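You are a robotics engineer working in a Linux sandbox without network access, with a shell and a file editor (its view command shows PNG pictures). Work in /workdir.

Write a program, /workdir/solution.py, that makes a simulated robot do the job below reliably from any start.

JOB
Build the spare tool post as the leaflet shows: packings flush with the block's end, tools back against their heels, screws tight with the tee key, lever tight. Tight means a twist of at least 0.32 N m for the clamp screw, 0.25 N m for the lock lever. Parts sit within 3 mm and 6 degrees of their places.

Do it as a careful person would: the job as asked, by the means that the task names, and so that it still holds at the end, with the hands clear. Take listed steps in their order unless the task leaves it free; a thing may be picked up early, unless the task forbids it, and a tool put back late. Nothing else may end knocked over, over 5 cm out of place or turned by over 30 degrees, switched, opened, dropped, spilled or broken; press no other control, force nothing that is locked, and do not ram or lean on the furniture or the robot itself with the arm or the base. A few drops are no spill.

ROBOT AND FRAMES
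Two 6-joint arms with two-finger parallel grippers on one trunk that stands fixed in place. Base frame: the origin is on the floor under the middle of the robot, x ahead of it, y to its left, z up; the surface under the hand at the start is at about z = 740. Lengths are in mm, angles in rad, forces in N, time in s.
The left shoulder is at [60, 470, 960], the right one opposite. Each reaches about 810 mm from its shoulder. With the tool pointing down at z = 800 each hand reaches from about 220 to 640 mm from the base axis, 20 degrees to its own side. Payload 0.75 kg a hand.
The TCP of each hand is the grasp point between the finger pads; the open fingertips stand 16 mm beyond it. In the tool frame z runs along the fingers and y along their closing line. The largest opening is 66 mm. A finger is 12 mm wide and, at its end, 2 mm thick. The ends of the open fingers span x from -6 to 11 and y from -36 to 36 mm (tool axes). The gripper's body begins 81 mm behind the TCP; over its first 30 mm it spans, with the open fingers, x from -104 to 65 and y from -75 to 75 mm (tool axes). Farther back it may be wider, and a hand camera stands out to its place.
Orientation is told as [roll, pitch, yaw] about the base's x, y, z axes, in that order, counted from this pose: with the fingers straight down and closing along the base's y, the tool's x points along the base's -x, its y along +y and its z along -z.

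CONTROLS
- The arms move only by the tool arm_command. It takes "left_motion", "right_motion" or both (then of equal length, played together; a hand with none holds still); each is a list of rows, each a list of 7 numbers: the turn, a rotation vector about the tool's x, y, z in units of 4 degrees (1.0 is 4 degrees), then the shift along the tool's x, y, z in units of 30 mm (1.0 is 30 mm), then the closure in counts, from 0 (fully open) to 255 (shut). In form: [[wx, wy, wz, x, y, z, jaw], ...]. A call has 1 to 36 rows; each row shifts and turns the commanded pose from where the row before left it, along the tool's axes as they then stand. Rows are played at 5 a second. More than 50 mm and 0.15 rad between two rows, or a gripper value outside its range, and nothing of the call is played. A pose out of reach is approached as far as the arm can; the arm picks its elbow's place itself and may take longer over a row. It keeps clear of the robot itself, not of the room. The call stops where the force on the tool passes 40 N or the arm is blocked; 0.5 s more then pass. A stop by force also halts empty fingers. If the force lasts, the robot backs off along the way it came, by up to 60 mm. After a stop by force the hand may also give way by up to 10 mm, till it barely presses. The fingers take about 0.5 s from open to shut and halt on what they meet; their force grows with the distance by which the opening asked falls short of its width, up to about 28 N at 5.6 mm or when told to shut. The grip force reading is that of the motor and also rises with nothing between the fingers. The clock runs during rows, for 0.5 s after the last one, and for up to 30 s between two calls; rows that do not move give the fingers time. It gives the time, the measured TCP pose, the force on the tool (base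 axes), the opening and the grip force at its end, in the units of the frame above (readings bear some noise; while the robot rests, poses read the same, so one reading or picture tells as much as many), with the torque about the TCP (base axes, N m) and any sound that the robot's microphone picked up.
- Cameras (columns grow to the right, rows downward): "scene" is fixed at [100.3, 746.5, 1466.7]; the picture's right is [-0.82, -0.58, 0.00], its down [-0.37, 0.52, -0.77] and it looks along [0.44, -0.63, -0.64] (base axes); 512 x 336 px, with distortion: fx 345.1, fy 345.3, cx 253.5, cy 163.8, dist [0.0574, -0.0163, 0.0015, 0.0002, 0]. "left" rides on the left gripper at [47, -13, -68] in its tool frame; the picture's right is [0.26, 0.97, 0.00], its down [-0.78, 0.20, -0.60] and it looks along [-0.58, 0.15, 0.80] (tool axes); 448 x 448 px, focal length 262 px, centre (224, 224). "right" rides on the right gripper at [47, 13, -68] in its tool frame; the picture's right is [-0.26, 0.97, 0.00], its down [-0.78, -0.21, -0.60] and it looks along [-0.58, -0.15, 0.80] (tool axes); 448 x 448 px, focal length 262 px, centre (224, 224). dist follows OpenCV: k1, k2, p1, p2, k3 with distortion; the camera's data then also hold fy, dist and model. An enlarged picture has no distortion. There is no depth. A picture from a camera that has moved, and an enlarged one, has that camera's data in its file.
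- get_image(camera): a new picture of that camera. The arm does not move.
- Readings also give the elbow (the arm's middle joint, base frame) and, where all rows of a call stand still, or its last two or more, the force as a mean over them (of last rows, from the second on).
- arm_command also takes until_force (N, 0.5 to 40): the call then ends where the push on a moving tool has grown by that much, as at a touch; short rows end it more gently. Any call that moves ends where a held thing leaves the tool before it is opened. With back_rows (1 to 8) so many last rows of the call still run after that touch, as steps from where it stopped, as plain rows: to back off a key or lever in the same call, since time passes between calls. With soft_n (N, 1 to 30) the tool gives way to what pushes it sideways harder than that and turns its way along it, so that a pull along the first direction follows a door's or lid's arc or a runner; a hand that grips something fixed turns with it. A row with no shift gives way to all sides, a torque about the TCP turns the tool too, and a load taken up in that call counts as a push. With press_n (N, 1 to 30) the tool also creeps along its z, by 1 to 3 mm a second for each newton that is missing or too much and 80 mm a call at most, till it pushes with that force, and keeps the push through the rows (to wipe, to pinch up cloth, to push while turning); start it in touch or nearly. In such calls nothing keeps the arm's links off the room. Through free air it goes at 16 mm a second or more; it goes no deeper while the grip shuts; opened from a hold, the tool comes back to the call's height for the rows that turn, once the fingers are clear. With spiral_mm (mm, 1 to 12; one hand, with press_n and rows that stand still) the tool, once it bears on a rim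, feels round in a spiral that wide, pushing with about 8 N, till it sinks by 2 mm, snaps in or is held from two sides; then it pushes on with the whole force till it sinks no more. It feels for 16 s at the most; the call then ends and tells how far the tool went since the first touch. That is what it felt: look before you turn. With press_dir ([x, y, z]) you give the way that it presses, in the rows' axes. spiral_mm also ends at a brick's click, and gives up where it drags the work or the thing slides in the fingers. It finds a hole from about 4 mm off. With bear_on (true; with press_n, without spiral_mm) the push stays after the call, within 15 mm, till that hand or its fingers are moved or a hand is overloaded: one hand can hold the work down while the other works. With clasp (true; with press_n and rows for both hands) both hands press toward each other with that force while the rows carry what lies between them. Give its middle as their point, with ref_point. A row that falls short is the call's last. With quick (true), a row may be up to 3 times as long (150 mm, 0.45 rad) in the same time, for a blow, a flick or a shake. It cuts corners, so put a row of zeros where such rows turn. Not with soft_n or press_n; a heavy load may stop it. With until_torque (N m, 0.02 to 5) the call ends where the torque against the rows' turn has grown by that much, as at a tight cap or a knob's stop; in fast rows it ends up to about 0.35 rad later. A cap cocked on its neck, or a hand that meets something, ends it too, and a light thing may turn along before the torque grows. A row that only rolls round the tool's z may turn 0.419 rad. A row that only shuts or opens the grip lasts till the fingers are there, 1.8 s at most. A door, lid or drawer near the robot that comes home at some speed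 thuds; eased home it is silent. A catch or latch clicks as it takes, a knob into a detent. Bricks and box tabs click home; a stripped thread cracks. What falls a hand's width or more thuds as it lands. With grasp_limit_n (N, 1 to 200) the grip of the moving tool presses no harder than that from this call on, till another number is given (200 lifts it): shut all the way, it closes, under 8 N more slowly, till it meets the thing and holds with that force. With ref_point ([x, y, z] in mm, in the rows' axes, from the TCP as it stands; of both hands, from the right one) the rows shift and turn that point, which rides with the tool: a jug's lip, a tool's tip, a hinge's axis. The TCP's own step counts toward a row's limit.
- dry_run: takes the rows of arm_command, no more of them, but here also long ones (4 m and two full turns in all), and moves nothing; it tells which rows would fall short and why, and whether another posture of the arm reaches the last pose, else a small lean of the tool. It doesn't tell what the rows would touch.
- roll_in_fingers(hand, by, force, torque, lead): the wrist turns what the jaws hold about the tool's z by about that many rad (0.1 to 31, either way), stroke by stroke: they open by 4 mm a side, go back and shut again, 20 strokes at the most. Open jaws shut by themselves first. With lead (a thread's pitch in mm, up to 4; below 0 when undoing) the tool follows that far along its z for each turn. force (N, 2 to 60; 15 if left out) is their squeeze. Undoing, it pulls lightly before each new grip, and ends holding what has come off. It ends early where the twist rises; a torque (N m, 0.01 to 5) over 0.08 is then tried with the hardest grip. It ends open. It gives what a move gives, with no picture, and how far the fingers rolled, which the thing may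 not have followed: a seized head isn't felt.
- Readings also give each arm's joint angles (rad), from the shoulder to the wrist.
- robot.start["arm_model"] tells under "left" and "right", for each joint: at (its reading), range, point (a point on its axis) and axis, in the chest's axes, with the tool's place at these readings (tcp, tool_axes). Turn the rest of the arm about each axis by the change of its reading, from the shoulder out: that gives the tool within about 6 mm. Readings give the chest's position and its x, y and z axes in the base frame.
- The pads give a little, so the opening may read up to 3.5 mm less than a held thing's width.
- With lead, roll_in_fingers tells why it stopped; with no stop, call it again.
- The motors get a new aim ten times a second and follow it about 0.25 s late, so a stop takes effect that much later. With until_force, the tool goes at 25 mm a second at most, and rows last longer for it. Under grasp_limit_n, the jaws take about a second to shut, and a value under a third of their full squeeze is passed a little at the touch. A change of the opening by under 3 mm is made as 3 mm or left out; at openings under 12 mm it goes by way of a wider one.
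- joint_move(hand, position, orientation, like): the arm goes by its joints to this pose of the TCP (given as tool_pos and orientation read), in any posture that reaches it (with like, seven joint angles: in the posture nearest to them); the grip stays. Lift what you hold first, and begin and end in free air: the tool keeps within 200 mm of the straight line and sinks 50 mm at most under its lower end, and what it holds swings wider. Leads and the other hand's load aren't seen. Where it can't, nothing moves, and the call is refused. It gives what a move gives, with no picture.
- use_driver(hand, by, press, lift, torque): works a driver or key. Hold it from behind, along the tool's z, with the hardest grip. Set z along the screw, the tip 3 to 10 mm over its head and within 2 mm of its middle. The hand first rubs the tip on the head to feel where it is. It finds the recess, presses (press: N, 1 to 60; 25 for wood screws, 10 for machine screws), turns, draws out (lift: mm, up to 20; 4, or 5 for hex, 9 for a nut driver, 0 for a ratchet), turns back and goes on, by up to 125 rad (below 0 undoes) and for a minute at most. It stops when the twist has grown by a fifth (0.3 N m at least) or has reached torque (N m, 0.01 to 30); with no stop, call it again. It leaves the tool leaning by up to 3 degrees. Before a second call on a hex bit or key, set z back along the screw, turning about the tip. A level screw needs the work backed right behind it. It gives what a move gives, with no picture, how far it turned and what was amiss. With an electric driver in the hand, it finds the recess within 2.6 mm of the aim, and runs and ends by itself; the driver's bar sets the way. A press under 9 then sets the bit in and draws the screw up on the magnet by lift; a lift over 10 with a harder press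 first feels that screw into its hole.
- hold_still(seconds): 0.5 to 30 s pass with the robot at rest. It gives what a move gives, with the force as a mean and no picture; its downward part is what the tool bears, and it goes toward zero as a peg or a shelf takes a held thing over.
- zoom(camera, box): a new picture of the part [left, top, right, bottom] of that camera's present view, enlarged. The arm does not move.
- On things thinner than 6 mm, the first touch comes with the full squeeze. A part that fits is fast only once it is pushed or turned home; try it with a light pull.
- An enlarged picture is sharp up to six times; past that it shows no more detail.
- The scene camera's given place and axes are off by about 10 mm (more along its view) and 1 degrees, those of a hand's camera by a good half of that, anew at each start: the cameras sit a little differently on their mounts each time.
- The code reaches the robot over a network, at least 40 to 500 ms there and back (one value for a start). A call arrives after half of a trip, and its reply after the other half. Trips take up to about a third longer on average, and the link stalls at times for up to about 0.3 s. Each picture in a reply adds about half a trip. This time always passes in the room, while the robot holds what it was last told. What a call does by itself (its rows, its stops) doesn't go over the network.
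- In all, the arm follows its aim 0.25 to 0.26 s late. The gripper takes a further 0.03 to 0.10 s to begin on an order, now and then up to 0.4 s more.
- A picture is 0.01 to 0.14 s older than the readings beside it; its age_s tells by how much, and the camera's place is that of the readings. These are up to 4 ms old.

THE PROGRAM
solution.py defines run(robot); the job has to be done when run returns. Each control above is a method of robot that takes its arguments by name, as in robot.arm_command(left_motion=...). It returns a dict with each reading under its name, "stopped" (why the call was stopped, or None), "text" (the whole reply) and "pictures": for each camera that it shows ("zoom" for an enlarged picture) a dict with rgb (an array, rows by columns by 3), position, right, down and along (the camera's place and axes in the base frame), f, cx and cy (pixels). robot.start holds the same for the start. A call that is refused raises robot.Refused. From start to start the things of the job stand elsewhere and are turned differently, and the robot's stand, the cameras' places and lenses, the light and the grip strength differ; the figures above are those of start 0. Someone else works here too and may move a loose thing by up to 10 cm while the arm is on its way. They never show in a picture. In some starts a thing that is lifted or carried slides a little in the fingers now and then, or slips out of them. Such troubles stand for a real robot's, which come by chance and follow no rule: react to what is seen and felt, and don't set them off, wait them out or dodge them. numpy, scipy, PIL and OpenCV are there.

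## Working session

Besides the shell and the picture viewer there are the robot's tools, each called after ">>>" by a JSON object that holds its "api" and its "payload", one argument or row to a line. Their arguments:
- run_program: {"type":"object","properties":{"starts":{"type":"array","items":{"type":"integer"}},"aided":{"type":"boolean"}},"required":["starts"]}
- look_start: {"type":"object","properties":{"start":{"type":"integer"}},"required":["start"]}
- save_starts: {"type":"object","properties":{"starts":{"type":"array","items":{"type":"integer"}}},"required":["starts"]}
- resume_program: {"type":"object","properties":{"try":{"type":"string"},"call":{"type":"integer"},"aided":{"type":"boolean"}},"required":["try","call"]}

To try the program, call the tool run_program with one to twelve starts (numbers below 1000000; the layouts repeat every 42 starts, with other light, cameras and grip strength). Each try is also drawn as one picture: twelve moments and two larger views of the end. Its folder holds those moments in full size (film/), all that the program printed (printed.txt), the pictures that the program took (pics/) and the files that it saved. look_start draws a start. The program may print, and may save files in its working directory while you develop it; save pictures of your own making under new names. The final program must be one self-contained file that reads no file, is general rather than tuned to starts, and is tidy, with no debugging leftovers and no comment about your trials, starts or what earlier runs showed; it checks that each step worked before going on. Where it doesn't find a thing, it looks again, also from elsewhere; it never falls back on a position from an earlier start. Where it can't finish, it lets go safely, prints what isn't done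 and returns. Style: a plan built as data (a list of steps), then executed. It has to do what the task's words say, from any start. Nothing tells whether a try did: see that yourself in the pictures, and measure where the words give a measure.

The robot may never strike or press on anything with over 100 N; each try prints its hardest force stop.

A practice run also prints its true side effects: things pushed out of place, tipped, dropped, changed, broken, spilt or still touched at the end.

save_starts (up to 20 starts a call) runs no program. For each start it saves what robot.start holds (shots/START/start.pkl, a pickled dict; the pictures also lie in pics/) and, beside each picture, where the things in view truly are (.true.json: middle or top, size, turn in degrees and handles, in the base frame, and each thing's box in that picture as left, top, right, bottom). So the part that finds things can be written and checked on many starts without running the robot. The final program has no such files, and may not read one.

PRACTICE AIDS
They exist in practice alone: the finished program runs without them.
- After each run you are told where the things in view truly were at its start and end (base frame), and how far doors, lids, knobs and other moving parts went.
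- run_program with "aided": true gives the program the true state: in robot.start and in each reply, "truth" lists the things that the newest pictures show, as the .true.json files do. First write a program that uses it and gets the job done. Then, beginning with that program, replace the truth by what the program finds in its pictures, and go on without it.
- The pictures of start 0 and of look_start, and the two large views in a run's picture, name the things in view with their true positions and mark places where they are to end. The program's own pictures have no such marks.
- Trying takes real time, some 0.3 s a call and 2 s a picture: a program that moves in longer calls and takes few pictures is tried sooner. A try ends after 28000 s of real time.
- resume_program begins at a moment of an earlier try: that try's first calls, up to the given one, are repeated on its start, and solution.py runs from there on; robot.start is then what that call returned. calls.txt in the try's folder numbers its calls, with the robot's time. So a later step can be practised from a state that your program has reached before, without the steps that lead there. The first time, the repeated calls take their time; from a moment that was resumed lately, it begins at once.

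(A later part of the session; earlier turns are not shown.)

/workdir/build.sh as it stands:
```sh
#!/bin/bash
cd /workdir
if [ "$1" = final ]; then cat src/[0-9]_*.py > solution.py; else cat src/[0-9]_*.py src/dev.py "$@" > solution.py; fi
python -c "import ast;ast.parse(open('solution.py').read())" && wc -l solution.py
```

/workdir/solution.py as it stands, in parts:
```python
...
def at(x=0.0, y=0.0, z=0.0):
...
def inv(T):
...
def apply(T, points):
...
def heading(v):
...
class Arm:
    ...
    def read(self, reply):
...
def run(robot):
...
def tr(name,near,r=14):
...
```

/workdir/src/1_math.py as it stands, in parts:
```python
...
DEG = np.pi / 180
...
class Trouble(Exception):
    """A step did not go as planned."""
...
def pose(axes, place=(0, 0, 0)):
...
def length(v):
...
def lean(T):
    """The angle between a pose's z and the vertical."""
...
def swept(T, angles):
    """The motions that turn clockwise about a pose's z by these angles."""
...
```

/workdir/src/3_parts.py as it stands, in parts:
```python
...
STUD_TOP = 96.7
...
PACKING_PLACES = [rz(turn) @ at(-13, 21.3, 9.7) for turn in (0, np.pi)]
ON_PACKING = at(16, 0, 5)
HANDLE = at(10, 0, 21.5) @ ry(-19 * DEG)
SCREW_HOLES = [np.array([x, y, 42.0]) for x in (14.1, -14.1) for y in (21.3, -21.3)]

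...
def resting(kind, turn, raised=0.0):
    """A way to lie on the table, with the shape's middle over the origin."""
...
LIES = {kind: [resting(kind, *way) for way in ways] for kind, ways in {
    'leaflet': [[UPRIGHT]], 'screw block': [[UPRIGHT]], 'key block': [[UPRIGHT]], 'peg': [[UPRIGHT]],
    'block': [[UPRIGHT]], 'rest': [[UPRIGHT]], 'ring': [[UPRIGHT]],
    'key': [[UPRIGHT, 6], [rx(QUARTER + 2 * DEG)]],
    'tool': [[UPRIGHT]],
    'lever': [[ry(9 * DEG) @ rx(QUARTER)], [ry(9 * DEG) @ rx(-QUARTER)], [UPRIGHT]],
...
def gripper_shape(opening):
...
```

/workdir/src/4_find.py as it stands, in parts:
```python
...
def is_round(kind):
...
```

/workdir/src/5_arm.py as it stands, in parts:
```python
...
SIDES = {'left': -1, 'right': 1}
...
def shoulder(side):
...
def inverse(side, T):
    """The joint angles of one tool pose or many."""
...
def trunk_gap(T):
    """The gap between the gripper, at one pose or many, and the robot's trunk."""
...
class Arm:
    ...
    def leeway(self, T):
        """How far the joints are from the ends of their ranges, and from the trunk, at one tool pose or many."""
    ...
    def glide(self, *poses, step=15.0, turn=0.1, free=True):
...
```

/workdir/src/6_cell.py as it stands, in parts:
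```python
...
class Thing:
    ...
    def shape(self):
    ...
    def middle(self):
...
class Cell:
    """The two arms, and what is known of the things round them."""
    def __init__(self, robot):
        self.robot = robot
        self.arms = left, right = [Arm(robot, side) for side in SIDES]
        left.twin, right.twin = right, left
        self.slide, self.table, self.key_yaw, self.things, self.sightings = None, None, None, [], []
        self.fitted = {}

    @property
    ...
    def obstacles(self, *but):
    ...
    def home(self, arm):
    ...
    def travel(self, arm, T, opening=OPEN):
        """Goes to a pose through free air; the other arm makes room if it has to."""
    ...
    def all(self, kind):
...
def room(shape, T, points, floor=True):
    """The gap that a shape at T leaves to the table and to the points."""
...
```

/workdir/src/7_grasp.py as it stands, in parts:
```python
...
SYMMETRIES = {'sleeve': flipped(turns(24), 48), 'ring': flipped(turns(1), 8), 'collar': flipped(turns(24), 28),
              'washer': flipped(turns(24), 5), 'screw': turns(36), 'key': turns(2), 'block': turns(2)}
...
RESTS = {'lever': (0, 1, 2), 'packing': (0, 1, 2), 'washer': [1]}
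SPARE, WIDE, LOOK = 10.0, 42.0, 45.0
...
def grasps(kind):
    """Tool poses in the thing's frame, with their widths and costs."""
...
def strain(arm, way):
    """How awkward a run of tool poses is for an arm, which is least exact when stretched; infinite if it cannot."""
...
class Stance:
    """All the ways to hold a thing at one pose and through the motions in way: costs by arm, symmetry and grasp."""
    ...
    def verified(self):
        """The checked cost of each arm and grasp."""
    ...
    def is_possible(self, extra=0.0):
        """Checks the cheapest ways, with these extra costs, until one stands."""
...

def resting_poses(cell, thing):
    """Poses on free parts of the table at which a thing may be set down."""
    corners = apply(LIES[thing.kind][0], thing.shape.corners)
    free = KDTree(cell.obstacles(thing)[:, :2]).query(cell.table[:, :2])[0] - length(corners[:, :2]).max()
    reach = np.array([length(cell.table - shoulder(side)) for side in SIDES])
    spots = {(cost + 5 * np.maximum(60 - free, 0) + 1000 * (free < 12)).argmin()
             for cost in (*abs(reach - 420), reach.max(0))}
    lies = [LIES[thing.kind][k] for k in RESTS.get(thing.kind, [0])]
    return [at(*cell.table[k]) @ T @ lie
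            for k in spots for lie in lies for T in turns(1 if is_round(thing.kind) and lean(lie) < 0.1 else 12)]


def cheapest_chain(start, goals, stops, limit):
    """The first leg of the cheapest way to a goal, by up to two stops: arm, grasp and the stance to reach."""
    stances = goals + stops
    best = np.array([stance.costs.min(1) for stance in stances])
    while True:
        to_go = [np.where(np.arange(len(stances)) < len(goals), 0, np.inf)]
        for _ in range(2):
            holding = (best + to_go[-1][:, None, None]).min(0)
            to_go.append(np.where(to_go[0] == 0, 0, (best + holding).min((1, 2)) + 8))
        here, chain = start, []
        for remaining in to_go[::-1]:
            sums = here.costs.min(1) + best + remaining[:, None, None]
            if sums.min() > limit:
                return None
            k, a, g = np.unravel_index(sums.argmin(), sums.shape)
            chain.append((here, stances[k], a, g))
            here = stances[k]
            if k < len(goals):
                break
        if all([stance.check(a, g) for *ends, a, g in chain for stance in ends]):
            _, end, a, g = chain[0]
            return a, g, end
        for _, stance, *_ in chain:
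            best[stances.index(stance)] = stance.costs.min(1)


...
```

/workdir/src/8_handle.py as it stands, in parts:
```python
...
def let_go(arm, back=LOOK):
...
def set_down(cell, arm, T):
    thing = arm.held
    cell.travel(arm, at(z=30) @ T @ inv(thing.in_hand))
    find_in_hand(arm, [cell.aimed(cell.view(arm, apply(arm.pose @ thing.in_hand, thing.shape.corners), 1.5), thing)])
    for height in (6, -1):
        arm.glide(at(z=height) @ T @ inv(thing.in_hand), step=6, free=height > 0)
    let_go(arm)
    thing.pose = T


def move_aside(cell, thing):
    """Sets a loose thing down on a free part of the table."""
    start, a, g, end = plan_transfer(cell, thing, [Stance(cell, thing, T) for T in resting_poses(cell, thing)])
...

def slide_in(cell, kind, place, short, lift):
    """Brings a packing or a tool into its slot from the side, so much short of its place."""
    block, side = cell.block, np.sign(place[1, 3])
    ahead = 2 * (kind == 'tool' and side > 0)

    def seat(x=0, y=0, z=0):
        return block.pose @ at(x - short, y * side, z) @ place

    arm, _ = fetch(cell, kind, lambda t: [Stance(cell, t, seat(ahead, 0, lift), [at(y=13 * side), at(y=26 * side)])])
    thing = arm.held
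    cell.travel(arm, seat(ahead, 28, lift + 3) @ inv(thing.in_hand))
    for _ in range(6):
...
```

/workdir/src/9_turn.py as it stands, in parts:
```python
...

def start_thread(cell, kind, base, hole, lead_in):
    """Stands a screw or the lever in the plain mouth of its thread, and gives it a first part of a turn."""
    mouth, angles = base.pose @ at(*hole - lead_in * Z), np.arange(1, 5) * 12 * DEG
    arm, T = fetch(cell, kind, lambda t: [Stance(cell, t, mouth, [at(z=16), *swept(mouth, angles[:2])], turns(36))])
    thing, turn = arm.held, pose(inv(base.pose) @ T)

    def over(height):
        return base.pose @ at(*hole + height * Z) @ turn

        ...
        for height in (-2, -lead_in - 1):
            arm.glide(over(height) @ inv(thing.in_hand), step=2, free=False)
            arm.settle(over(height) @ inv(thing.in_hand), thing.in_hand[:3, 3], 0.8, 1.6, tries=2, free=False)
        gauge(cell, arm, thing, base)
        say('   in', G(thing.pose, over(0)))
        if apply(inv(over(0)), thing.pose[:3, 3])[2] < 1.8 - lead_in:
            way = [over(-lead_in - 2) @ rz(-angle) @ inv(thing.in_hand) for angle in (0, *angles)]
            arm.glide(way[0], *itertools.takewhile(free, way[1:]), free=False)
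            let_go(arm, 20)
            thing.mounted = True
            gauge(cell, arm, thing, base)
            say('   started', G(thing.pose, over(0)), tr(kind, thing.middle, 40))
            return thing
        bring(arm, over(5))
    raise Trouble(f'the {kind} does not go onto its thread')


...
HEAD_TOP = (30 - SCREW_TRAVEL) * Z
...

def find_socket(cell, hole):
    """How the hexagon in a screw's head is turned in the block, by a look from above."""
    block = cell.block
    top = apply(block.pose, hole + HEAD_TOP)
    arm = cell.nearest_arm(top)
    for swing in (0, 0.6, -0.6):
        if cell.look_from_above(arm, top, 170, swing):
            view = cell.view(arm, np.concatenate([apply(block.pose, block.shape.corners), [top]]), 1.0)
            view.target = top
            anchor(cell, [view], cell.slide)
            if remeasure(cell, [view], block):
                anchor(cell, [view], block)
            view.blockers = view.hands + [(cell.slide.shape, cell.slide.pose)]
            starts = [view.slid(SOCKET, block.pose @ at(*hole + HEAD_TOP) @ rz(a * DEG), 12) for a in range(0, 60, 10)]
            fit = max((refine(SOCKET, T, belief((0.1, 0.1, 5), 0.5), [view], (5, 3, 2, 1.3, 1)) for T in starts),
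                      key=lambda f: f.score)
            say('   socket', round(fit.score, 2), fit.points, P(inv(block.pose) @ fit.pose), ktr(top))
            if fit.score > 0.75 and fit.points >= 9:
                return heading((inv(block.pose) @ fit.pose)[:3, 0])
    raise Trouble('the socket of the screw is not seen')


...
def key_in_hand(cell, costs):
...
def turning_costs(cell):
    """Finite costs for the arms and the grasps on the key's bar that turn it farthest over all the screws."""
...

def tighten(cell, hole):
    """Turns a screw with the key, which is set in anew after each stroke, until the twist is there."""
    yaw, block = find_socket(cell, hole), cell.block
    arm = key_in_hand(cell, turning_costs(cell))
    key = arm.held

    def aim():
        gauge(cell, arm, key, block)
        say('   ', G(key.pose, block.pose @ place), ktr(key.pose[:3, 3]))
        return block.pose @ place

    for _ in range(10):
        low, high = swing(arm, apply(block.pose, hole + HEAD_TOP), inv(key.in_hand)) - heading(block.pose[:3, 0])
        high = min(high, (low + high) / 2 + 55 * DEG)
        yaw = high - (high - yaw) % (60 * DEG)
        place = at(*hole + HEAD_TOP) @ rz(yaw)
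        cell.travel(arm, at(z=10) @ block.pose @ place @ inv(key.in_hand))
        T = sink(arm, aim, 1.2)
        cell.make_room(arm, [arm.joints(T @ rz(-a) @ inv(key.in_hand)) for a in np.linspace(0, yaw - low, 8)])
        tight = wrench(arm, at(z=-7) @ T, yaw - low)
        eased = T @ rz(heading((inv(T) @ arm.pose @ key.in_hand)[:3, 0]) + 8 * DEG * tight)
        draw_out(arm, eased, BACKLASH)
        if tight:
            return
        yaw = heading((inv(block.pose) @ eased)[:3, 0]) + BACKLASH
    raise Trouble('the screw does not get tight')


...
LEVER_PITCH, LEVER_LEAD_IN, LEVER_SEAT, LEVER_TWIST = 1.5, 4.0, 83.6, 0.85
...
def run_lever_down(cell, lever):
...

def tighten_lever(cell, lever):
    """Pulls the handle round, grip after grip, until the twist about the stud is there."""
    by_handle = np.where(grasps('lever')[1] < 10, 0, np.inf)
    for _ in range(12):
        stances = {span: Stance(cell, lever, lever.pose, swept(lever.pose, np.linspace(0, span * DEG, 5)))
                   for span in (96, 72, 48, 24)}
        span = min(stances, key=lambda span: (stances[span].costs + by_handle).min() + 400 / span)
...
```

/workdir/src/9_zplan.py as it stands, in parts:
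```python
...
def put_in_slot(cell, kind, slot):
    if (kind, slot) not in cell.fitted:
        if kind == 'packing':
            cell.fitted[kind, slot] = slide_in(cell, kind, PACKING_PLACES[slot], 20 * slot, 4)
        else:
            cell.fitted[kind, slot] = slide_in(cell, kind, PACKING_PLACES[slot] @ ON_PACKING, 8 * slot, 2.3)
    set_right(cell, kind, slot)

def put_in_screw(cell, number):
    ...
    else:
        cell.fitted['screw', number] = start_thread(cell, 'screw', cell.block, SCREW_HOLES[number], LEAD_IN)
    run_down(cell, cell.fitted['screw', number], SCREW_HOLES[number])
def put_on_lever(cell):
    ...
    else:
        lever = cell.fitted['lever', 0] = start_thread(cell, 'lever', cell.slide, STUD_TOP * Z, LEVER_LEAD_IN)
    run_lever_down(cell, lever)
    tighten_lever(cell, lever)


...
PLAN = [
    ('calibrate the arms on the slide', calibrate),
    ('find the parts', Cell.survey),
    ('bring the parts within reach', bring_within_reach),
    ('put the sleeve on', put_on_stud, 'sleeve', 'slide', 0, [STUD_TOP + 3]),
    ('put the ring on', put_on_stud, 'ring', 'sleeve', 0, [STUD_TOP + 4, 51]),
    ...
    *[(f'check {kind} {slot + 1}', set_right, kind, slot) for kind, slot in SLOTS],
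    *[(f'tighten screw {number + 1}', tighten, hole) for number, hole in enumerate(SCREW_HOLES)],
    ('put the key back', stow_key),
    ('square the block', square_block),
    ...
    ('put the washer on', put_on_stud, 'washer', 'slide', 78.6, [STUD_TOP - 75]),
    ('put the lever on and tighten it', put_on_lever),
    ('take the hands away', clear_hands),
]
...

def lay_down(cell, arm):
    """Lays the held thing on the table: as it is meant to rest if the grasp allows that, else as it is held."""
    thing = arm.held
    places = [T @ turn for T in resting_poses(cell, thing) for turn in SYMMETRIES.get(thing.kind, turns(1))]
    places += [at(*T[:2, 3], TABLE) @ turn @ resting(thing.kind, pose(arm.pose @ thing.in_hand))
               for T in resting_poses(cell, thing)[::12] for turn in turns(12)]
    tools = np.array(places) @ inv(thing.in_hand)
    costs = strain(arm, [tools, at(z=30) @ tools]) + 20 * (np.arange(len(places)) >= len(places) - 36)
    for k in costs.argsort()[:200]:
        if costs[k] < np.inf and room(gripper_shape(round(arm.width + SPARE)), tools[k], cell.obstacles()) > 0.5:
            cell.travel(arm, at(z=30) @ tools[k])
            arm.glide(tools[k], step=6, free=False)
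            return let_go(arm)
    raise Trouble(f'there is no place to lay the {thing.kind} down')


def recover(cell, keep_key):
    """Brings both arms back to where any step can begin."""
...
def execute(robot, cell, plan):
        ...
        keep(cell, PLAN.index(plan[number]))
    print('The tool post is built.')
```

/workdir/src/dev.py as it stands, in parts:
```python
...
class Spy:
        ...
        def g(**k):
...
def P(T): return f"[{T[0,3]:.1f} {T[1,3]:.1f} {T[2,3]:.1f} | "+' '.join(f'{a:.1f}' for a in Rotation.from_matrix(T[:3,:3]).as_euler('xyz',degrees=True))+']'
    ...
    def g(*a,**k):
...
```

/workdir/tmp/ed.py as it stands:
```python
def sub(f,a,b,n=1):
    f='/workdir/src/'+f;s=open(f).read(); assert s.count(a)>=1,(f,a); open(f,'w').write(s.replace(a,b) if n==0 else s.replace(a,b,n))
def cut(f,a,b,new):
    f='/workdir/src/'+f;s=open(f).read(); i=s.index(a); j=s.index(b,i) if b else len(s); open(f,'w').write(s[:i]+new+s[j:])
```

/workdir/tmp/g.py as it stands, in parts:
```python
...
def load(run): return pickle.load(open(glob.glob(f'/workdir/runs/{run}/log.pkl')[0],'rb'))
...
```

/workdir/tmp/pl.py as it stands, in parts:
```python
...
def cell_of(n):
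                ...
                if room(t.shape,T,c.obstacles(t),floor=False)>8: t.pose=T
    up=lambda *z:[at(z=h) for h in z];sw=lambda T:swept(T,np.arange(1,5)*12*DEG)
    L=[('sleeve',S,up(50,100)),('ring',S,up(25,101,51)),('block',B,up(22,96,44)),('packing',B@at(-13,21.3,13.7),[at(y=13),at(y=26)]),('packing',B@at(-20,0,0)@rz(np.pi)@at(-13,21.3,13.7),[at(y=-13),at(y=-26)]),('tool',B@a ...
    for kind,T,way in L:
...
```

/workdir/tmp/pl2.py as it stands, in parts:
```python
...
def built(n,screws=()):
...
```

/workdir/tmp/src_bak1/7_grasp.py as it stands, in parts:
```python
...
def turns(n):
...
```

```bash
cd /workdir && cat > tmp/e1.py <<'EOF'
exec(open('/workdir/tmp/ed.py').read())
sub('3_parts.py',"for x in (14.1, -14.1) for y in (21.3, -21.3)]","for x in (-14.1, 14.1) for y in (21.3, -21.3)]")
sub('6_cell.py',"        self.fitted = {}\n","        self.fitted, self.sockets = {}, {}\n")
sub('8_handle.py','''def slide_in(cell, kind, place, short, lift):
    """Brings a packing or a tool into its slot from the side, so much short of its place."""
    block, side = cell.block, np.sign(place[1, 3])
''','''def slide_in(cell, kind, slot, short, lift):
    """Brings a packing or a tool into its slot from the side, so much short of its place."""
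    block, side = cell.block, (1, -1)[slot]
    place = PACKING_PLACES[slot] @ (ON_PACKING if kind == 'tool' else at())
''')
sub('8_handle.py','''    let_go(arm)
    thing.mounted = True
    return thing


def push_flush''','''    thing.mounted, cell.fitted[kind, slot] = True, thing
    let_go(arm)


def push_flush''')
sub('9_zplan.py','''        if kind == 'packing':
            cell.fitted[kind, slot] = slide_in(cell, kind, PACKING_PLACES[slot], 20 * slot, 4)
        else:
            cell.fitted[kind, slot] = slide_in(cell, kind, PACKING_PLACES[slot] @ ON_PACKING, 8 * slot, 2.3)
''','''        short, lift = (20, 4) if kind == 'packing' else (8, 2.3)
        slide_in(cell, kind, slot, short * slot, lift)
''')
sub('9_turn.py',"def start_thread(cell, kind, base, hole, lead_in):","def start_thread(cell, kind, number, base, hole, lead_in):")
sub('9_turn.py','''            let_go(arm, 20)
            thing.mounted = True
''','''            thing.mounted, cell.fitted[kind, number] = True, thing
            let_go(arm, 20)
''')
sub('9_turn.py',"tr(kind, thing.middle, 40))\n            return thing","tr(kind, thing.middle, 40))\n            return")
sub('9_zplan.py',"cell.fitted['screw', number] = start_thread(cell, 'screw', cell.block,","start_thread(cell, 'screw', number, cell.block,")
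sub('9_zplan.py','''        lever = cell.fitted['lever', 0] = start_thread(cell, 'lever', cell.slide, STUD_TOP * Z, LEVER_LEAD_IN)
    run_lever_down(cell, lever)
    tighten_lever(cell, lever)
''','''        start_thread(cell, 'lever', 0, cell.slide, STUD_TOP * Z, LEVER_LEAD_IN)
    run_lever_down(cell, cell.fitted['lever', 0])
''')
sub('9_zplan.py',"    ('put the lever on and tighten it', put_on_lever),\n","    ('run the lever down', put_on_lever),\n    ('tighten the lever', tighten_lever),\n")
sub('9_turn.py','''def tighten_lever(cell, lever):
    """Pulls the handle round, grip after grip, until the twist about the stud is there."""
    by_handle = ''','''def tighten_lever(cell):
    """Pulls the handle round, grip after grip, until the twist about the stud is there."""
    lever, by_handle = cell.fitted['lever', 0], ''')
sub('9_turn.py','''def find_socket(cell, hole):
    """How the hexagon in a screw's head is turned in the block, by a look from above."""
    block = cell.block
    top = apply(block.pose, hole + HEAD_TOP)
''','''def find_socket(cell, number):
    """Notes how the hexagon in a screw's head is turned in the block, by a look from above."""
    block, hole = cell.block, SCREW_HOLES[number]
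    top = apply(block.pose, hole + HEAD_TOP)
    for arm in cell.arms:
        if arm.held:
            cell.travel(arm, cell.home(arm))
''')
sub('9_turn.py',"                return heading((inv(block.pose) @ fit.pose)[:3, 0])\n","                cell.sockets[number] = heading((inv(block.pose) @ fit.pose)[:3, 0])\n                return\n")
sub('9_turn.py','''def tighten(cell, hole):
    """Turns a screw with the key, which is set in anew after each stroke, until the twist is there."""
    yaw, block = find_socket(cell, hole), cell.block
    arm = key_in_hand(cell, turning_costs(cell))
    key = arm.held
''','''def tighten(cell, number):
    """Turns a screw with the key, which is set in anew after each stroke, until the twist is there."""
    if number not in cell.sockets:
        find_socket(cell, number)
    arm = key_in_hand(cell, turning_costs(cell))
    key, block, hole, yaw = arm.held, cell.block, SCREW_HOLES[number], cell.sockets.pop(number)
''')
sub('9_zplan.py',"""    *[(f'tighten screw {number + 1}', tighten, hole) for number, hole in enumerate(SCREW_HOLES)],
""","""    *[(f'look at the socket of screw {number + 1}', find_socket, number) for number in range(4)],
    *[(f'tighten screw {number + 1}', tighten, number) for number in range(4)],
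""")
sub('9_zplan.py',"    print('The tool post is built.')\n","    print('The tool post is built.')\n\n\ndef run(robot):\n    execute(robot, Cell(robot), PLAN)\n")
EOF
python tmp/e1.py
cat > exp/full.py <<'EOF'
def experiment(robot):
    execute(robot, Cell(robot), PLAN)
EOF
cat > tmp/undef.py <<'EOF'
import ast,sys,builtins,symtable
src=open(sys.argv[1]).read();top=symtable.symtable(src,'s','exec')
defined={s.get_name() for s in top.get_symbols() if s.is_assigned() or s.is_imported() or s.is_namespace()}
used=set()
def walk(t):
    for s in t.get_symbols():
        if s.is_referenced() and (s.is_global() or t is top):
            used.add(s.get_name())
            if s.get_name() not in defined and not hasattr(builtins,s.get_name()): print('undefined',s.get_name(),'in',t.get_name())
        if t is not top and s.is_local() and not s.is_referenced() and t.get_type()=='function' and s.get_name() not in('_','self','.0') and not any(s.get_name() in [x.get_name() for x in c.get_symbols()] for c in t.get_children()): print('unused',s.get_name(),'in',t.get_name())
    for c in t.get_children(): walk(c)
walk(top);print('never used:',defined-used)
EOF
./build.sh final; python tmp/undef.py solution.py | grep -v "undefined \(say\|G\|P\|tr\|ktr\|FT\|parts\|keep\) "; ./build.sh exp/full.py; cat tmp/g.py | head -30
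```

```text
2282 solution.py
unused T in swept
unused u in paints
unused v in paints
unused points in best_shift
unused corners in both_fingers
unused opening in both_fingers
unused points in guesses
unused weights in guesses
unused views in turned_to_hole
unused step in line
unused turn in line
unused but in standing
unused rise in free_way
unused floor in free_way
unused errors in residuals
unused slide in residuals
unused centre in calibrate
unused swing in calibrate
unused tilt in calibrate
unused roll in calibrate
unused distance in calibrate
unused kind in all
unused height in flipped
unused free in resting_poses
unused lies in resting_poses
unused cell in remeasure
unused short in push_flush
unused tilt in push_flush
unused H in push_to_heel
unused z in plan_strokes
unused azimuths in crank
undefined traceback in attempt
never used: {'run', 'put_in_screw', 'put_in_slot', 'tighten'}
2386 solution.py
import sys,glob;sys.path.insert(0,'/workdir/tmp')
exec(''.join(open(f).read() for f in sorted(glob.glob('/workdir/src/[0-9]_*.py'))))
import pickle
from mont import mont
np.set_printoptions(precision=2,suppress=True,linewidth=200)
def P(T): return f"[{T[0,3]:.1f} {T[1,3]:.1f} {T[2,3]:.1f} | "+' '.join(f'{a:.1f}' for a in Rotation.from_matrix(T[:3,:3]).as_euler('xyz',degrees=True))+']'
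def load(run): return pickle.load(open(glob.glob(f'/workdir/runs/{run}/log.pkl')[0],'rb'))
def mk(l,cam=None):
    v=View(dict(rgb=cv2.imdecode(l['png'],1),f=l['f'],cx=l['c'][0],cy=l['c'][1]),l['camera'] if cam is None else cam,[(finger_shape(round(l['opening'])),l['pose'])]);v.log=l;return v
def draw(view,items,scale=1.5,gamma=.7,flip=True):
    im=cv2.resize((255*(view.rgb/255)**gamma).astype(np.uint8),None,fx=scale,fy=scale,interpolation=cv2.INTER_CUBIC)
    for k,(sh,T) in enumerate(items):
        for u in view.outline(sh,T,5)[1]: cv2.circle(im,tuple(np.round(((u+.5)*scale-.5)*8).astype(int)),7,[(0,255,255),(255,255,0),(255,0,255),(0,255,0)][k%4],-1,cv2.LINE_AA,3)
    return np.ascontiguousarray(im[::-1,::-1]) if flip else im
_d=open('/workdir/src/dev.py').read()
exec('def restore'+_d.split('def restore')[1].split('def run')[0].replace("D.calls=s['call'];",""))
def state(run,name): return restore(None,pickle.load(open(glob.glob(f'/workdir/runs/{run}*/state_{name}.pkl')[0],'rb')))
```

```bash
cd /workdir && sed -i 's/sw=lambda T:swept(T,np.arange(1,5)\*12\*DEG)/sw=lambda T:swept(T,np.arange(1,3)*12*DEG)/; s/for h in SCREW_HOLES\[::-1\]/for h in SCREW_HOLES/; s/turns(24) if kind==.lever. else None/turns(36) if kind=="lever" else None/' tmp/pl.py && sed -i 's/c.fitted={k:c.things\[v\] for k,v in s.get(.fitted.,{}).items()}/c.fitted={k:c.things[v] for k,v in s.get("fitted",{}).items()};c.__dict__.setdefault("sockets",{})/' src/dev.py && export OMP_NUM_THREADS=1 && (time python tmp/pl.py 0 1 2 3 4 5 > tmp/o1.txt 2>&1 & python tmp/pl.py 6 7 8 9 10 11 > tmp/o2.txt 2>&1; wait); cat tmp/o1.txt tmp/o2.txt
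```

```text
0 [555.  32.] slee:l1/3 ring:l5/2>l2/6 bloc:l1/3 pack:l2/2 pack:l1/2>r3/6 tool:l2/9 tool:l1/1>r2/5 scre:r1/11 scre:r3/1>r1/3 scre:l2/6 scre:r2/7 coll:r1/7 wash:r8/4 leve:r2/1>l2/2
1 [506. -24.] slee:r2/3 ring:r5/12 bloc:l4/4 pack:l3/4 pack:l2/4>r3/3 tool:l2/14 tool:l(skew-56)5/3>r2/2 scre:r2/3 scre:r2/2 scre:r1/2>l2/4 scre:r4/3 coll:r1/4 wash:r2/3 leve:r2/2
2 [462.  82.] slee:l2/2 ring:l2/4 bloc:l1/2 pack:l2/1 pack:l2/1>l2/3 tool:l3/4 tool:l1/2 scre:r3/6 scre:r6/3 scre:l2/1>l1/2[13s] scre:r1/3 coll:l1/2 wash:r2/3 leve:r2/1>r1/3[12s]
3 [513. 129.] slee:l1/2 ring:l1/5 bloc:l2/1 pack:l4/1 pack:l2/2 tool:l2/1>l2/4 tool:l2/1>l1/2 scre:l3/1 scre:r3/6 scre:r1/2>l2/3 scre:r1/1>r1/13 coll:l1/2 wash:r2/14 leve:r2/3>l2/2
4 [507. 131.] slee:l1/2 ring:l2/4 bloc:l2/2 pack:l2/1 pack:l2/3 tool:l2/1>l1/4 tool:l1/1>l2/2 scre:l2/1>l1/1 scre:l1/2 scre:r2/3>l2/3 scre:r2/1>r1/11 coll:r2/2>l2/2 wash:r2/11 leve:r3/3>l2/2
5 [512. -17.] slee:l1/3 ring:l4/6 bloc:l3/3 pack:l1/3 pack:l3/3>r3/3 tool:l10/13 tool:l1/2>r2/2 scre:r2/3 scre:r1/2 scre:r2/3>l2/4 scre:r6/3 coll:r1/4 wash:r2/2 leve:r2/2
6 [460.  31.] slee:l3/2 ring:l2/5 bloc:l1/2 pack:l2/2 pack:l2/1>l2/5 tool:l2/1>l1/5 tool:l1/1>l2/3 scre:l6/2 scre:r3/2 scre:r2/3>l2/3 scre:r2/3 coll:r1/3 wash:r2/2 leve:r2/1>r1/2[14s]
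7 [505. -71.] slee:r2/3 ring:l7/7 bloc:r5/2 pack:l4/5 pack:l3/3>r2/3 tool:l(skew-28)11/3>r3/8 tool:l2/4>r2/2 scre:r2/3 scre:r1/2 scre:r1/2>l2/6 scre:r2/2 coll:r1/3 wash:r2/2 leve:r2/2
8 [456.  79.] slee:l1/2 ring:l1/4 bloc:l1/2 pack:l2/1 pack:l3/4 tool:l2/4 tool:l2/1>l2/2 scre:r1/6 scre:r3/2 scre:l5/2 scre:r2/3 coll:r2/4 wash:r2/3 leve:r8/9
9 [511. -67.] slee:l1/3 ring:r2/6 bloc:r3/3 pack:l5/9 pack:l1/3>r2/3 tool:l2/3>r2/8 tool:l7/5>r2/2 scre:r1/2 scre:r2/2 scre:r1/2>l2/6 scre:r1/3 coll:r1/3 wash:r2/2 leve:r1/2
10 [460.  38.] slee:l2/2 ring:l5/6 bloc:l1/2 pack:l1/2 pack:l2/1>l2/4 tool:l2/4 tool:l2/3 scre:r3/4 scre:r6/3 scre:r1/2>l2/3 scre:r2/3 coll:FAIL[597.  23. 754.][19s] wash:r2/3 leve:r(skew28)8/1>r1/2
11 [408.  29.] slee:l1/2 ring:l6/9 bloc:l1/2 pack:l2/2 pack:l3/2>l2/5 tool:l5/6 tool:l1/1>l2/3 scre:r1/4 scre:r(skew28)5/1>r1/2 scre:FAIL[ 239. -368.  746.] scre:r6/1>r1/2 coll:l1/2 wash:r2/2 leve:r2/2
real	3m57.366s
user	3m34.500s
sys	0m14.648s
```

```bash
cd /workdir && python - <<'EOF'
import json,glob
T={}
for f in glob.glob('shots/11/pics/*.true.json'):
    d=json.load(open(f)); d=d if isinstance(d,list) else d.get('things',d)
    for t in d: T[t['name'],tuple(t['centre'])]=t
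for k in sorted(T): print(k)
EOF
```

```text
('brass thrust washer', (311.0, -124.0, 762.0))
('bronze pivot sleeve', (366.0, 102.0, 764.0))
('clamp screw', (222.0, -249.0, 745.0))
('clamp screw', (233.0, -125.0, 745.0))
('clamp screw', (242.0, -368.0, 745.0))
('clamp screw', (363.0, -353.0, 745.0))
('green lathe tool', (343.0, 497.0, 746.0))
('green lathe tool', (587.0, 338.0, 746.0))
('heeled packing', (236.0, 391.0, 748.0))
('heeled packing', (310.0, 252.0, 748.0))
('lock lever', (536.0, -223.0, 751.0))
('screw block', (300.0, -280.0, 751.0))
('seating ring', (229.0, 233.0, 744.0))
('slotted tool block', (453.0, 166.0, 761.0))
('tall post collar', (306.0, 128.0, 754.0))
('washer peg', (311.0, -124.0, 752.0))
```

```bash
cd /workdir && cat > tmp/q.py <<'EOF'
import sys;sys.argv=sys.argv[:1]
exec(open('/workdir/tmp/pl.py').read())
c=cell_of(11)
for t in c.things: print(t.kind,t.middle.round())
t=min(c.all('screw'),key=lambda t:t.middle[0]);print(P(t.pose))
for sk in (0,28,-28,56,-56):
    s=Stance(c,t,t.pose,skew=sk*DEG);print(sk,np.isfinite(s.costs).sum((1,2)),s.is_possible())
EOF
python tmp/q.py
```

```text
slide [408. -22. 815.]
leaflet [767. -23. 873.]
screw block [ 297. -281.  752.]
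key block [ 524. -368.  758.]
peg [ 308. -124.  750.]
block [453. 165. 761.]
rest [300. 362. 746.]
ring [228. 235. 744.]
key [ 524. -369.  799.]
tool [345. 498. 746.]
tool [588. 336. 746.]
lever [ 534. -225.  751.]
packing [311. 253. 748.]
packing [236. 392. 748.]
sleeve [365. 103. 764.]
collar [305. 129. 754.]
washer [ 308. -124.  762.]
screw [ 360. -355.  746.]
screw [ 230. -126.  746.]
screw [ 239. -368.  746.]
screw [ 219. -251.  746.]
[233.0 -245.5 743.8 | 0.1 83.1 -159.5]
0 [0 8] True
28 [0 0] False
-28 [ 0 14] True
56 [0 0] False
-56 [0 0] False
```

```bash
cd /workdir && cat > tmp/q.py <<'EOF'
import sys;sys.argv=sys.argv[:1]
exec(open('/workdir/tmp/pl.py').read())
c=cell_of(11)
t=min(c.all('screw'),key=lambda t:t.middle[1]);print(P(t.pose))
for sk in (0,14,-14,28,-28,42,-42,56,-56):
    s=Stance(c,t,t.pose,skew=sk*DEG);n=np.isfinite(s.costs).sum((1,2));v=s.verified();print(sk,n,v.min(1),np.isfinite(v).sum(1))
s=Stance(c,t,t.pose);arm=c.arms[1]
T=s.tools.reshape(-1,4,4);T=T[(T[:,2,2]<-.5)&(abs(T[:,2,1])<.1)]
for U in T[::2]:
    print(U[:3,2],inverse('right',U),round(float(trunk_gap(U))),round(float(trunk_gap(U@at(z=-45)))),arm.leeway(U).round(2),arm.leeway(U@at(z=-45)).round(2),round(room(gripper_shape(23),U,c.obstacles(t),floor=False),1))
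EOF
python tmp/q.py
```

```text
[237.0 -353.3 743.8 | -0.0 83.1 -83.1]
0 [0 2] [ inf 5.89] [0 2]
14 [0 8] [ inf 5.49] [0 8]
-14 [0 0] [inf inf] [0 0]
28 [ 0 22] [ inf 4.01] [ 0 22]
-28 [0 2] [inf inf] [0 0]
42 [ 0 22] [ inf 5.79] [0 4]
-42 [0 8] [ inf 5.91] [0 6]
56 [ 0 24] [ inf 4.64] [0 8]
-56 [ 0 10] [inf 3.5] [ 0 10]
[ 0.1  -0.85 -0.51] [ 1.05  0.71  2.18 -0.58  1.24  2.98] -31 -28 -0.12 -0.07 -2.1
[ 0.08 -0.69 -0.71] [ 0.97  0.53  2.33 -0.58  1.01  2.92] -26 -11 -0.06 -0.03 7.5
[ 0.06 -0.49 -0.87] [ 0.85  0.36  2.46 -0.56  0.76  2.8 ] -11 -6 -0.03 -0.02 11.8
[ 0.03 -0.25 -0.97] [ 0.68  0.23  2.58 -0.45  0.51  2.54] -5 0 -0.01 -0.0 13.5
[-0.    0.01 -1.  ] [0.44 0.16 2.67 0.03 0.31 1.86] -2 3 -0.0 0.01 14.2
[-0.03  0.27 -0.96] [0.16 0.19 2.7  0.87 0.36 0.78] -3 5 -0.01 0.01 15.3
[-0.06  0.51 -0.86] [-0.1   0.32  2.68  1.12  0.58  0.26] -8 7 -0.02 0.02 16.6
[-0.09  0.71 -0.7 ] [-0.31  0.5   2.6   1.11  0.81  0.05] -8 -2 -0.02 -0.0 18.2
[-0.1   0.79 -0.6 ] [-0.37  0.58  2.56  1.08  0.93  3.14] -7 -3 -0.28 -0.01 19.1
[-0.07  0.61 -0.79] [-0.19  0.39  2.65  1.14  0.7  -2.99] -9 8 -0.02 0.02 17.4
[-0.05  0.39 -0.92] [ 0.05  0.23  2.7   1.06  0.47 -2.66] -2 5 -0.01 0.01 15.9
[-0.02  0.14 -0.99] [ 0.34  0.16  2.69  0.49  0.3  -1.83] -2 3 -0.0 0.01 14.7
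[ 0.01 -0.12 -0.99] [ 0.59  0.19  2.62 -0.28  0.4  -0.84] -4 0 -0.01 -0.0 13.8
[ 0.05 -0.37 -0.93] [ 0.79  0.3   2.51 -0.51  0.64 -0.44] -7 -3 -0.02 -0.01 12.6
[ 0.07 -0.6  -0.8 ] [ 0.93  0.46  2.38 -0.57  0.88 -0.27] -24 -9 -0.06 -0.02 8.0
[ 0.1  -0.78 -0.62] [ 1.02  0.63  2.24 -0.57  1.12 -0.18] -30 -22 -0.08 -0.06 5.0
[-0.1   0.79 -0.6 ] [-0.37  0.58  2.56  1.08  0.93  3.14] -7 -3 -0.28 -0.01 19.1
[-0.07  0.61 -0.79] [-0.19  0.39  2.65  1.14  0.7  -2.99] -9 8 -0.02 0.02 17.4
[-0.05  0.39 -0.92] [ 0.05  0.23  2.7   1.06  0.47 -2.66] -2 5 -0.01 0.01 15.9
[-0.02  0.14 -0.99] [ 0.34  0.16  2.69  0.49  0.3  -1.83] -2 3 -0.0 0.01 14.7
[ 0.01 -0.12 -0.99] [ 0.59  0.19  2.62 -0.28  0.4  -0.84] -4 0 -0.01 -0.0 13.8
[ 0.05 -0.37 -0.93] [ 0.79  0.3   2.51 -0.51  0.64 -0.44] -7 -3 -0.02 -0.01 12.6
[ 0.07 -0.6  -0.8 ] [ 0.93  0.46  2.38 -0.57  0.88 -0.27] -24 -9 -0.06 -0.02 8.0
[ 0.1  -0.78 -0.62] [ 1.02  0.63  2.24 -0.57  1.12 -0.18] -30 -22 -0.08 -0.06 5.0
[ 0.1  -0.85 -0.51] [ 1.05  0.71  2.18 -0.58  1.24  2.98] -31 -28 -0.12 -0.07 -2.1
[ 0.08 -0.69 -0.71] [ 0.97  0.53  2.33 -0.58  1.01  2.92] -26 -11 -0.06 -0.03 7.5
[ 0.06 -0.49 -0.87] [ 0.85  0.36  2.46 -0.56  0.76  2.8 ] -11 -6 -0.03 -0.02 11.8
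[ 0.03 -0.25 -0.97] [ 0.68  0.23  2.58 -0.45  0.51  2.54] -5 0 -0.01 -0.0 13.5
[-0.    0.01 -1.  ] [0.44 0.16 2.67 0.03 0.31 1.86] -2 3 -0.0 0.01 14.2
[-0.03  0.27 -0.96] [0.16 0.19 2.7  0.87 0.36 0.78] -3 5 -0.01 0.01 15.3
[-0.06  0.51 -0.86] [-0.1   0.32  2.68  1.12  0.58  0.26] -8 7 -0.02 0.02 16.6
[-0.09  0.71 -0.7 ] [-0.31  0.5   2.6   1.11  0.81  0.05] -8 -2 -0.02 -0.0 18.2
```

```bash
cd /workdir && cat > tmp/q.py <<'EOF'
import sys;sys.argv=sys.argv[:1]
exec(open('/workdir/tmp/pl.py').read())
c=cell_of(11);S=c.slide.pose;B=S@at(z=8)
def put(kind,T):
    th=next(t for t in c.all(kind) if not t.mounted);th.pose=T;th.mounted=True
put('sleeve',S);put('ring',S);put('block',B)
for p in PACKING_PLACES: put('packing',B@p);put('tool',B@p@ON_PACKING)
for h in SCREW_HOLES[:2]: put('screw',B@at(*h)@at(z=-14.5))
th=next(t for t in c.all('screw') if not t.mounted);print(th.middle)
h=SCREW_HOLES[2];g=Stance(c,th,B@at(*h)@at(z=-6.6),[at(z=16)]+swept(B@at(*h),[12*DEG,24*DEG]));v=g.verified();print(v.min(1),np.isfinite(v).sum(1))
G=grasps('screw')[0];print([(a,round(float(G[k][2,2]),2)) for a,k in np.argwhere(np.isfinite(v))][::2])
stops=[Stance(c,th,T) for T in resting_poses(c,th)];print({tuple(s.places[0][:2,3].round(-1)) for s in stops})
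for sk in (0,28):
    st=Stance(c,th,th.pose,skew=sk*DEG);v=st.verified();print([(a,round(float(G[k][2,2]),2)) for a,k in np.argwhere(np.isfinite(v))][::2])
    print(cheapest_chain(st,[g],stops,45),cheapest_chain(st,[g],stops,100))
EOF
python tmp/q.py | sed 's/np.int64//g; s/np.float64//g'
```

```text
[ 238.78 -368.13  745.62]
[2.31 9.54] [38  2]
[((0), -0.38), ((0), -0.61), ((0), -0.79), ((0), -0.92), ((0), -0.99), ((0), -0.99), ((0), -0.92), ((0), -0.79), ((0), -0.61), ((0), -0.38), ((0), -0.5), ((0), -0.71), ((0), -0.87), ((0), -0.97), ((0), -1.0), ((0), -0.97), ((0), -0.87), ((0), -0.71), ((0), -0.5), ((1), -0.92)]
{((430.0), (520.0)), ((410.0), (-420.0)), ((400.0), (540.0)), ((540.0), (10.0)), ((410.0), (550.0)), ((550.0), (-10.0)), ((400.0), (-400.0)), ((410.0), (-390.0)), ((550.0), (20.0)), ((400.0), (530.0)), ((540.0), (0.0)), ((420.0), (520.0)), ((400.0), (-410.0)), ((430.0), (540.0)), ((570.0), (10.0)), ((420.0), (-420.0)), ((560.0), (-10.0)), ((400.0), (520.0)), ((430.0), (-400.0)), ((420.0), (-390.0)), ((400.0), (-420.0)), ((430.0), (530.0)), ((560.0), (20.0)), ((570.0), (-0.0)), ((400.0), (-390.0)), ((420.0), (540.0)), ((430.0), (-410.0)), ((410.0), (520.0))}
[((1), -0.38)]
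None None
[((1), -0.26), ((1), -0.61), ((1), -0.79), ((1), -0.79), ((1), -0.61), ((1), -0.26), ((1), -0.5), ((1), -0.71), ((1), -0.87), ((1), -0.71), ((1), -0.5)]
None None
```

```bash
cd /workdir && cat > tmp/e2.py <<'EOF'
exec(open('/workdir/tmp/ed.py').read())
cut('7_grasp.py','def resting_poses(','def cheapest_chain(','''def free_spots(cell, thing):
    """Places on the table with room for a thing: one that suits each arm, and three that both reach."""
    corners = apply(LIES[thing.kind][0], thing.shape.corners)
    free = KDTree(cell.obstacles(thing)[:, :2]).query(cell.table[:, :2])[0] - length(corners[:, :2]).max()
    reach, spots = np.array([length(cell.table - shoulder(side)) for side in SIDES]), []
    for cost in (*abs(reach - 420), *[reach.max(0)] * 3):
        taken = np.any([length(cell.table - spot) < 100 for spot in spots], 0)
        spots.append(cell.table[(cost + 5 * np.maximum(60 - free, 0) + 500 * taken + 2000 * (free < 12)).argmin()])
    return spots


def resting_poses(cell, thing):
    """Poses at which a thing may be set down."""
    lies = [LIES[thing.kind][k] for k in RESTS.get(thing.kind, [0])]
    return [at(*spot) @ T @ lie for spot in free_spots(cell, thing) for lie in lies
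            for T in turns(1 if is_round(thing.kind) and lean(lie) < 0.1 else 12)]


''')
cut('9_zplan.py','def lay_down(','def recover(','''def lay_down(cell, arm):
    """Lays the held thing on the table: as it is meant to rest if the grasp allows that, else as it is held."""
    thing, points = arm.held, cell.obstacles()
    as_held = resting(thing.kind, pose(arm.pose @ thing.in_hand))
    for places in ([T @ turn for T in resting_poses(cell, thing) for turn in SYMMETRIES.get(thing.kind, turns(1))],
                   [at(*spot) @ turn @ as_held for spot in free_spots(cell, thing) for turn in turns(12)]):
        tools = np.array(places) @ inv(thing.in_hand)
        costs = strain(arm, [tools, at(z=30) @ tools])
        for T in tools[costs.argsort()[:min(100, (costs < np.inf).sum())]]:
            if room(gripper_shape(round(arm.width + SPARE)), T, points) > 0.5:
                cell.travel(arm, at(z=30) @ T)
                arm.glide(T, step=6, free=False)
                return let_go(arm)
    raise Trouble(f'there is no place to lay the {thing.kind} down')


''')
EOF
python tmp/e2.py; export OMP_NUM_THREADS=1 && (time python tmp/pl.py 11 > tmp/o1.txt 2>&1 & SEED=1 python tmp/pl.py 10 > tmp/o2.txt 2>&1; wait); cat tmp/o1.txt tmp/o2.txt; ./build.sh exp/full.py
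```

```text
11 [408.  29.] slee:l1/2 ring:l6/9 bloc:l1/2 pack:l2/2 pack:l3/2>l2/5 tool:l5/6 tool:l1/1>l2/3 scre:r1/4 scre:r(skew28)5/1>r1/2 scre:r6/4>l6/2 scre:r6/1>r1/2 coll:l1/2 wash:r2/2 leve:r2/2
10 [460.  38.] slee:l2/2 ring:l3/6 bloc:l1/2 pack:l1/2 pack:l2/1>l2/4 tool:l1/4 tool:l2/3 scre:r2/4 scre:r2/2 scre:r1/2>l3/3 scre:r2/3 coll:FAIL[597.  23. 754.][20s] wash:r2/3 leve:r(skew-42)6/1>r1/2[15s]
2392 solution.py
real	0m49.125s
user	0m44.010s
sys	0m4.188s
```

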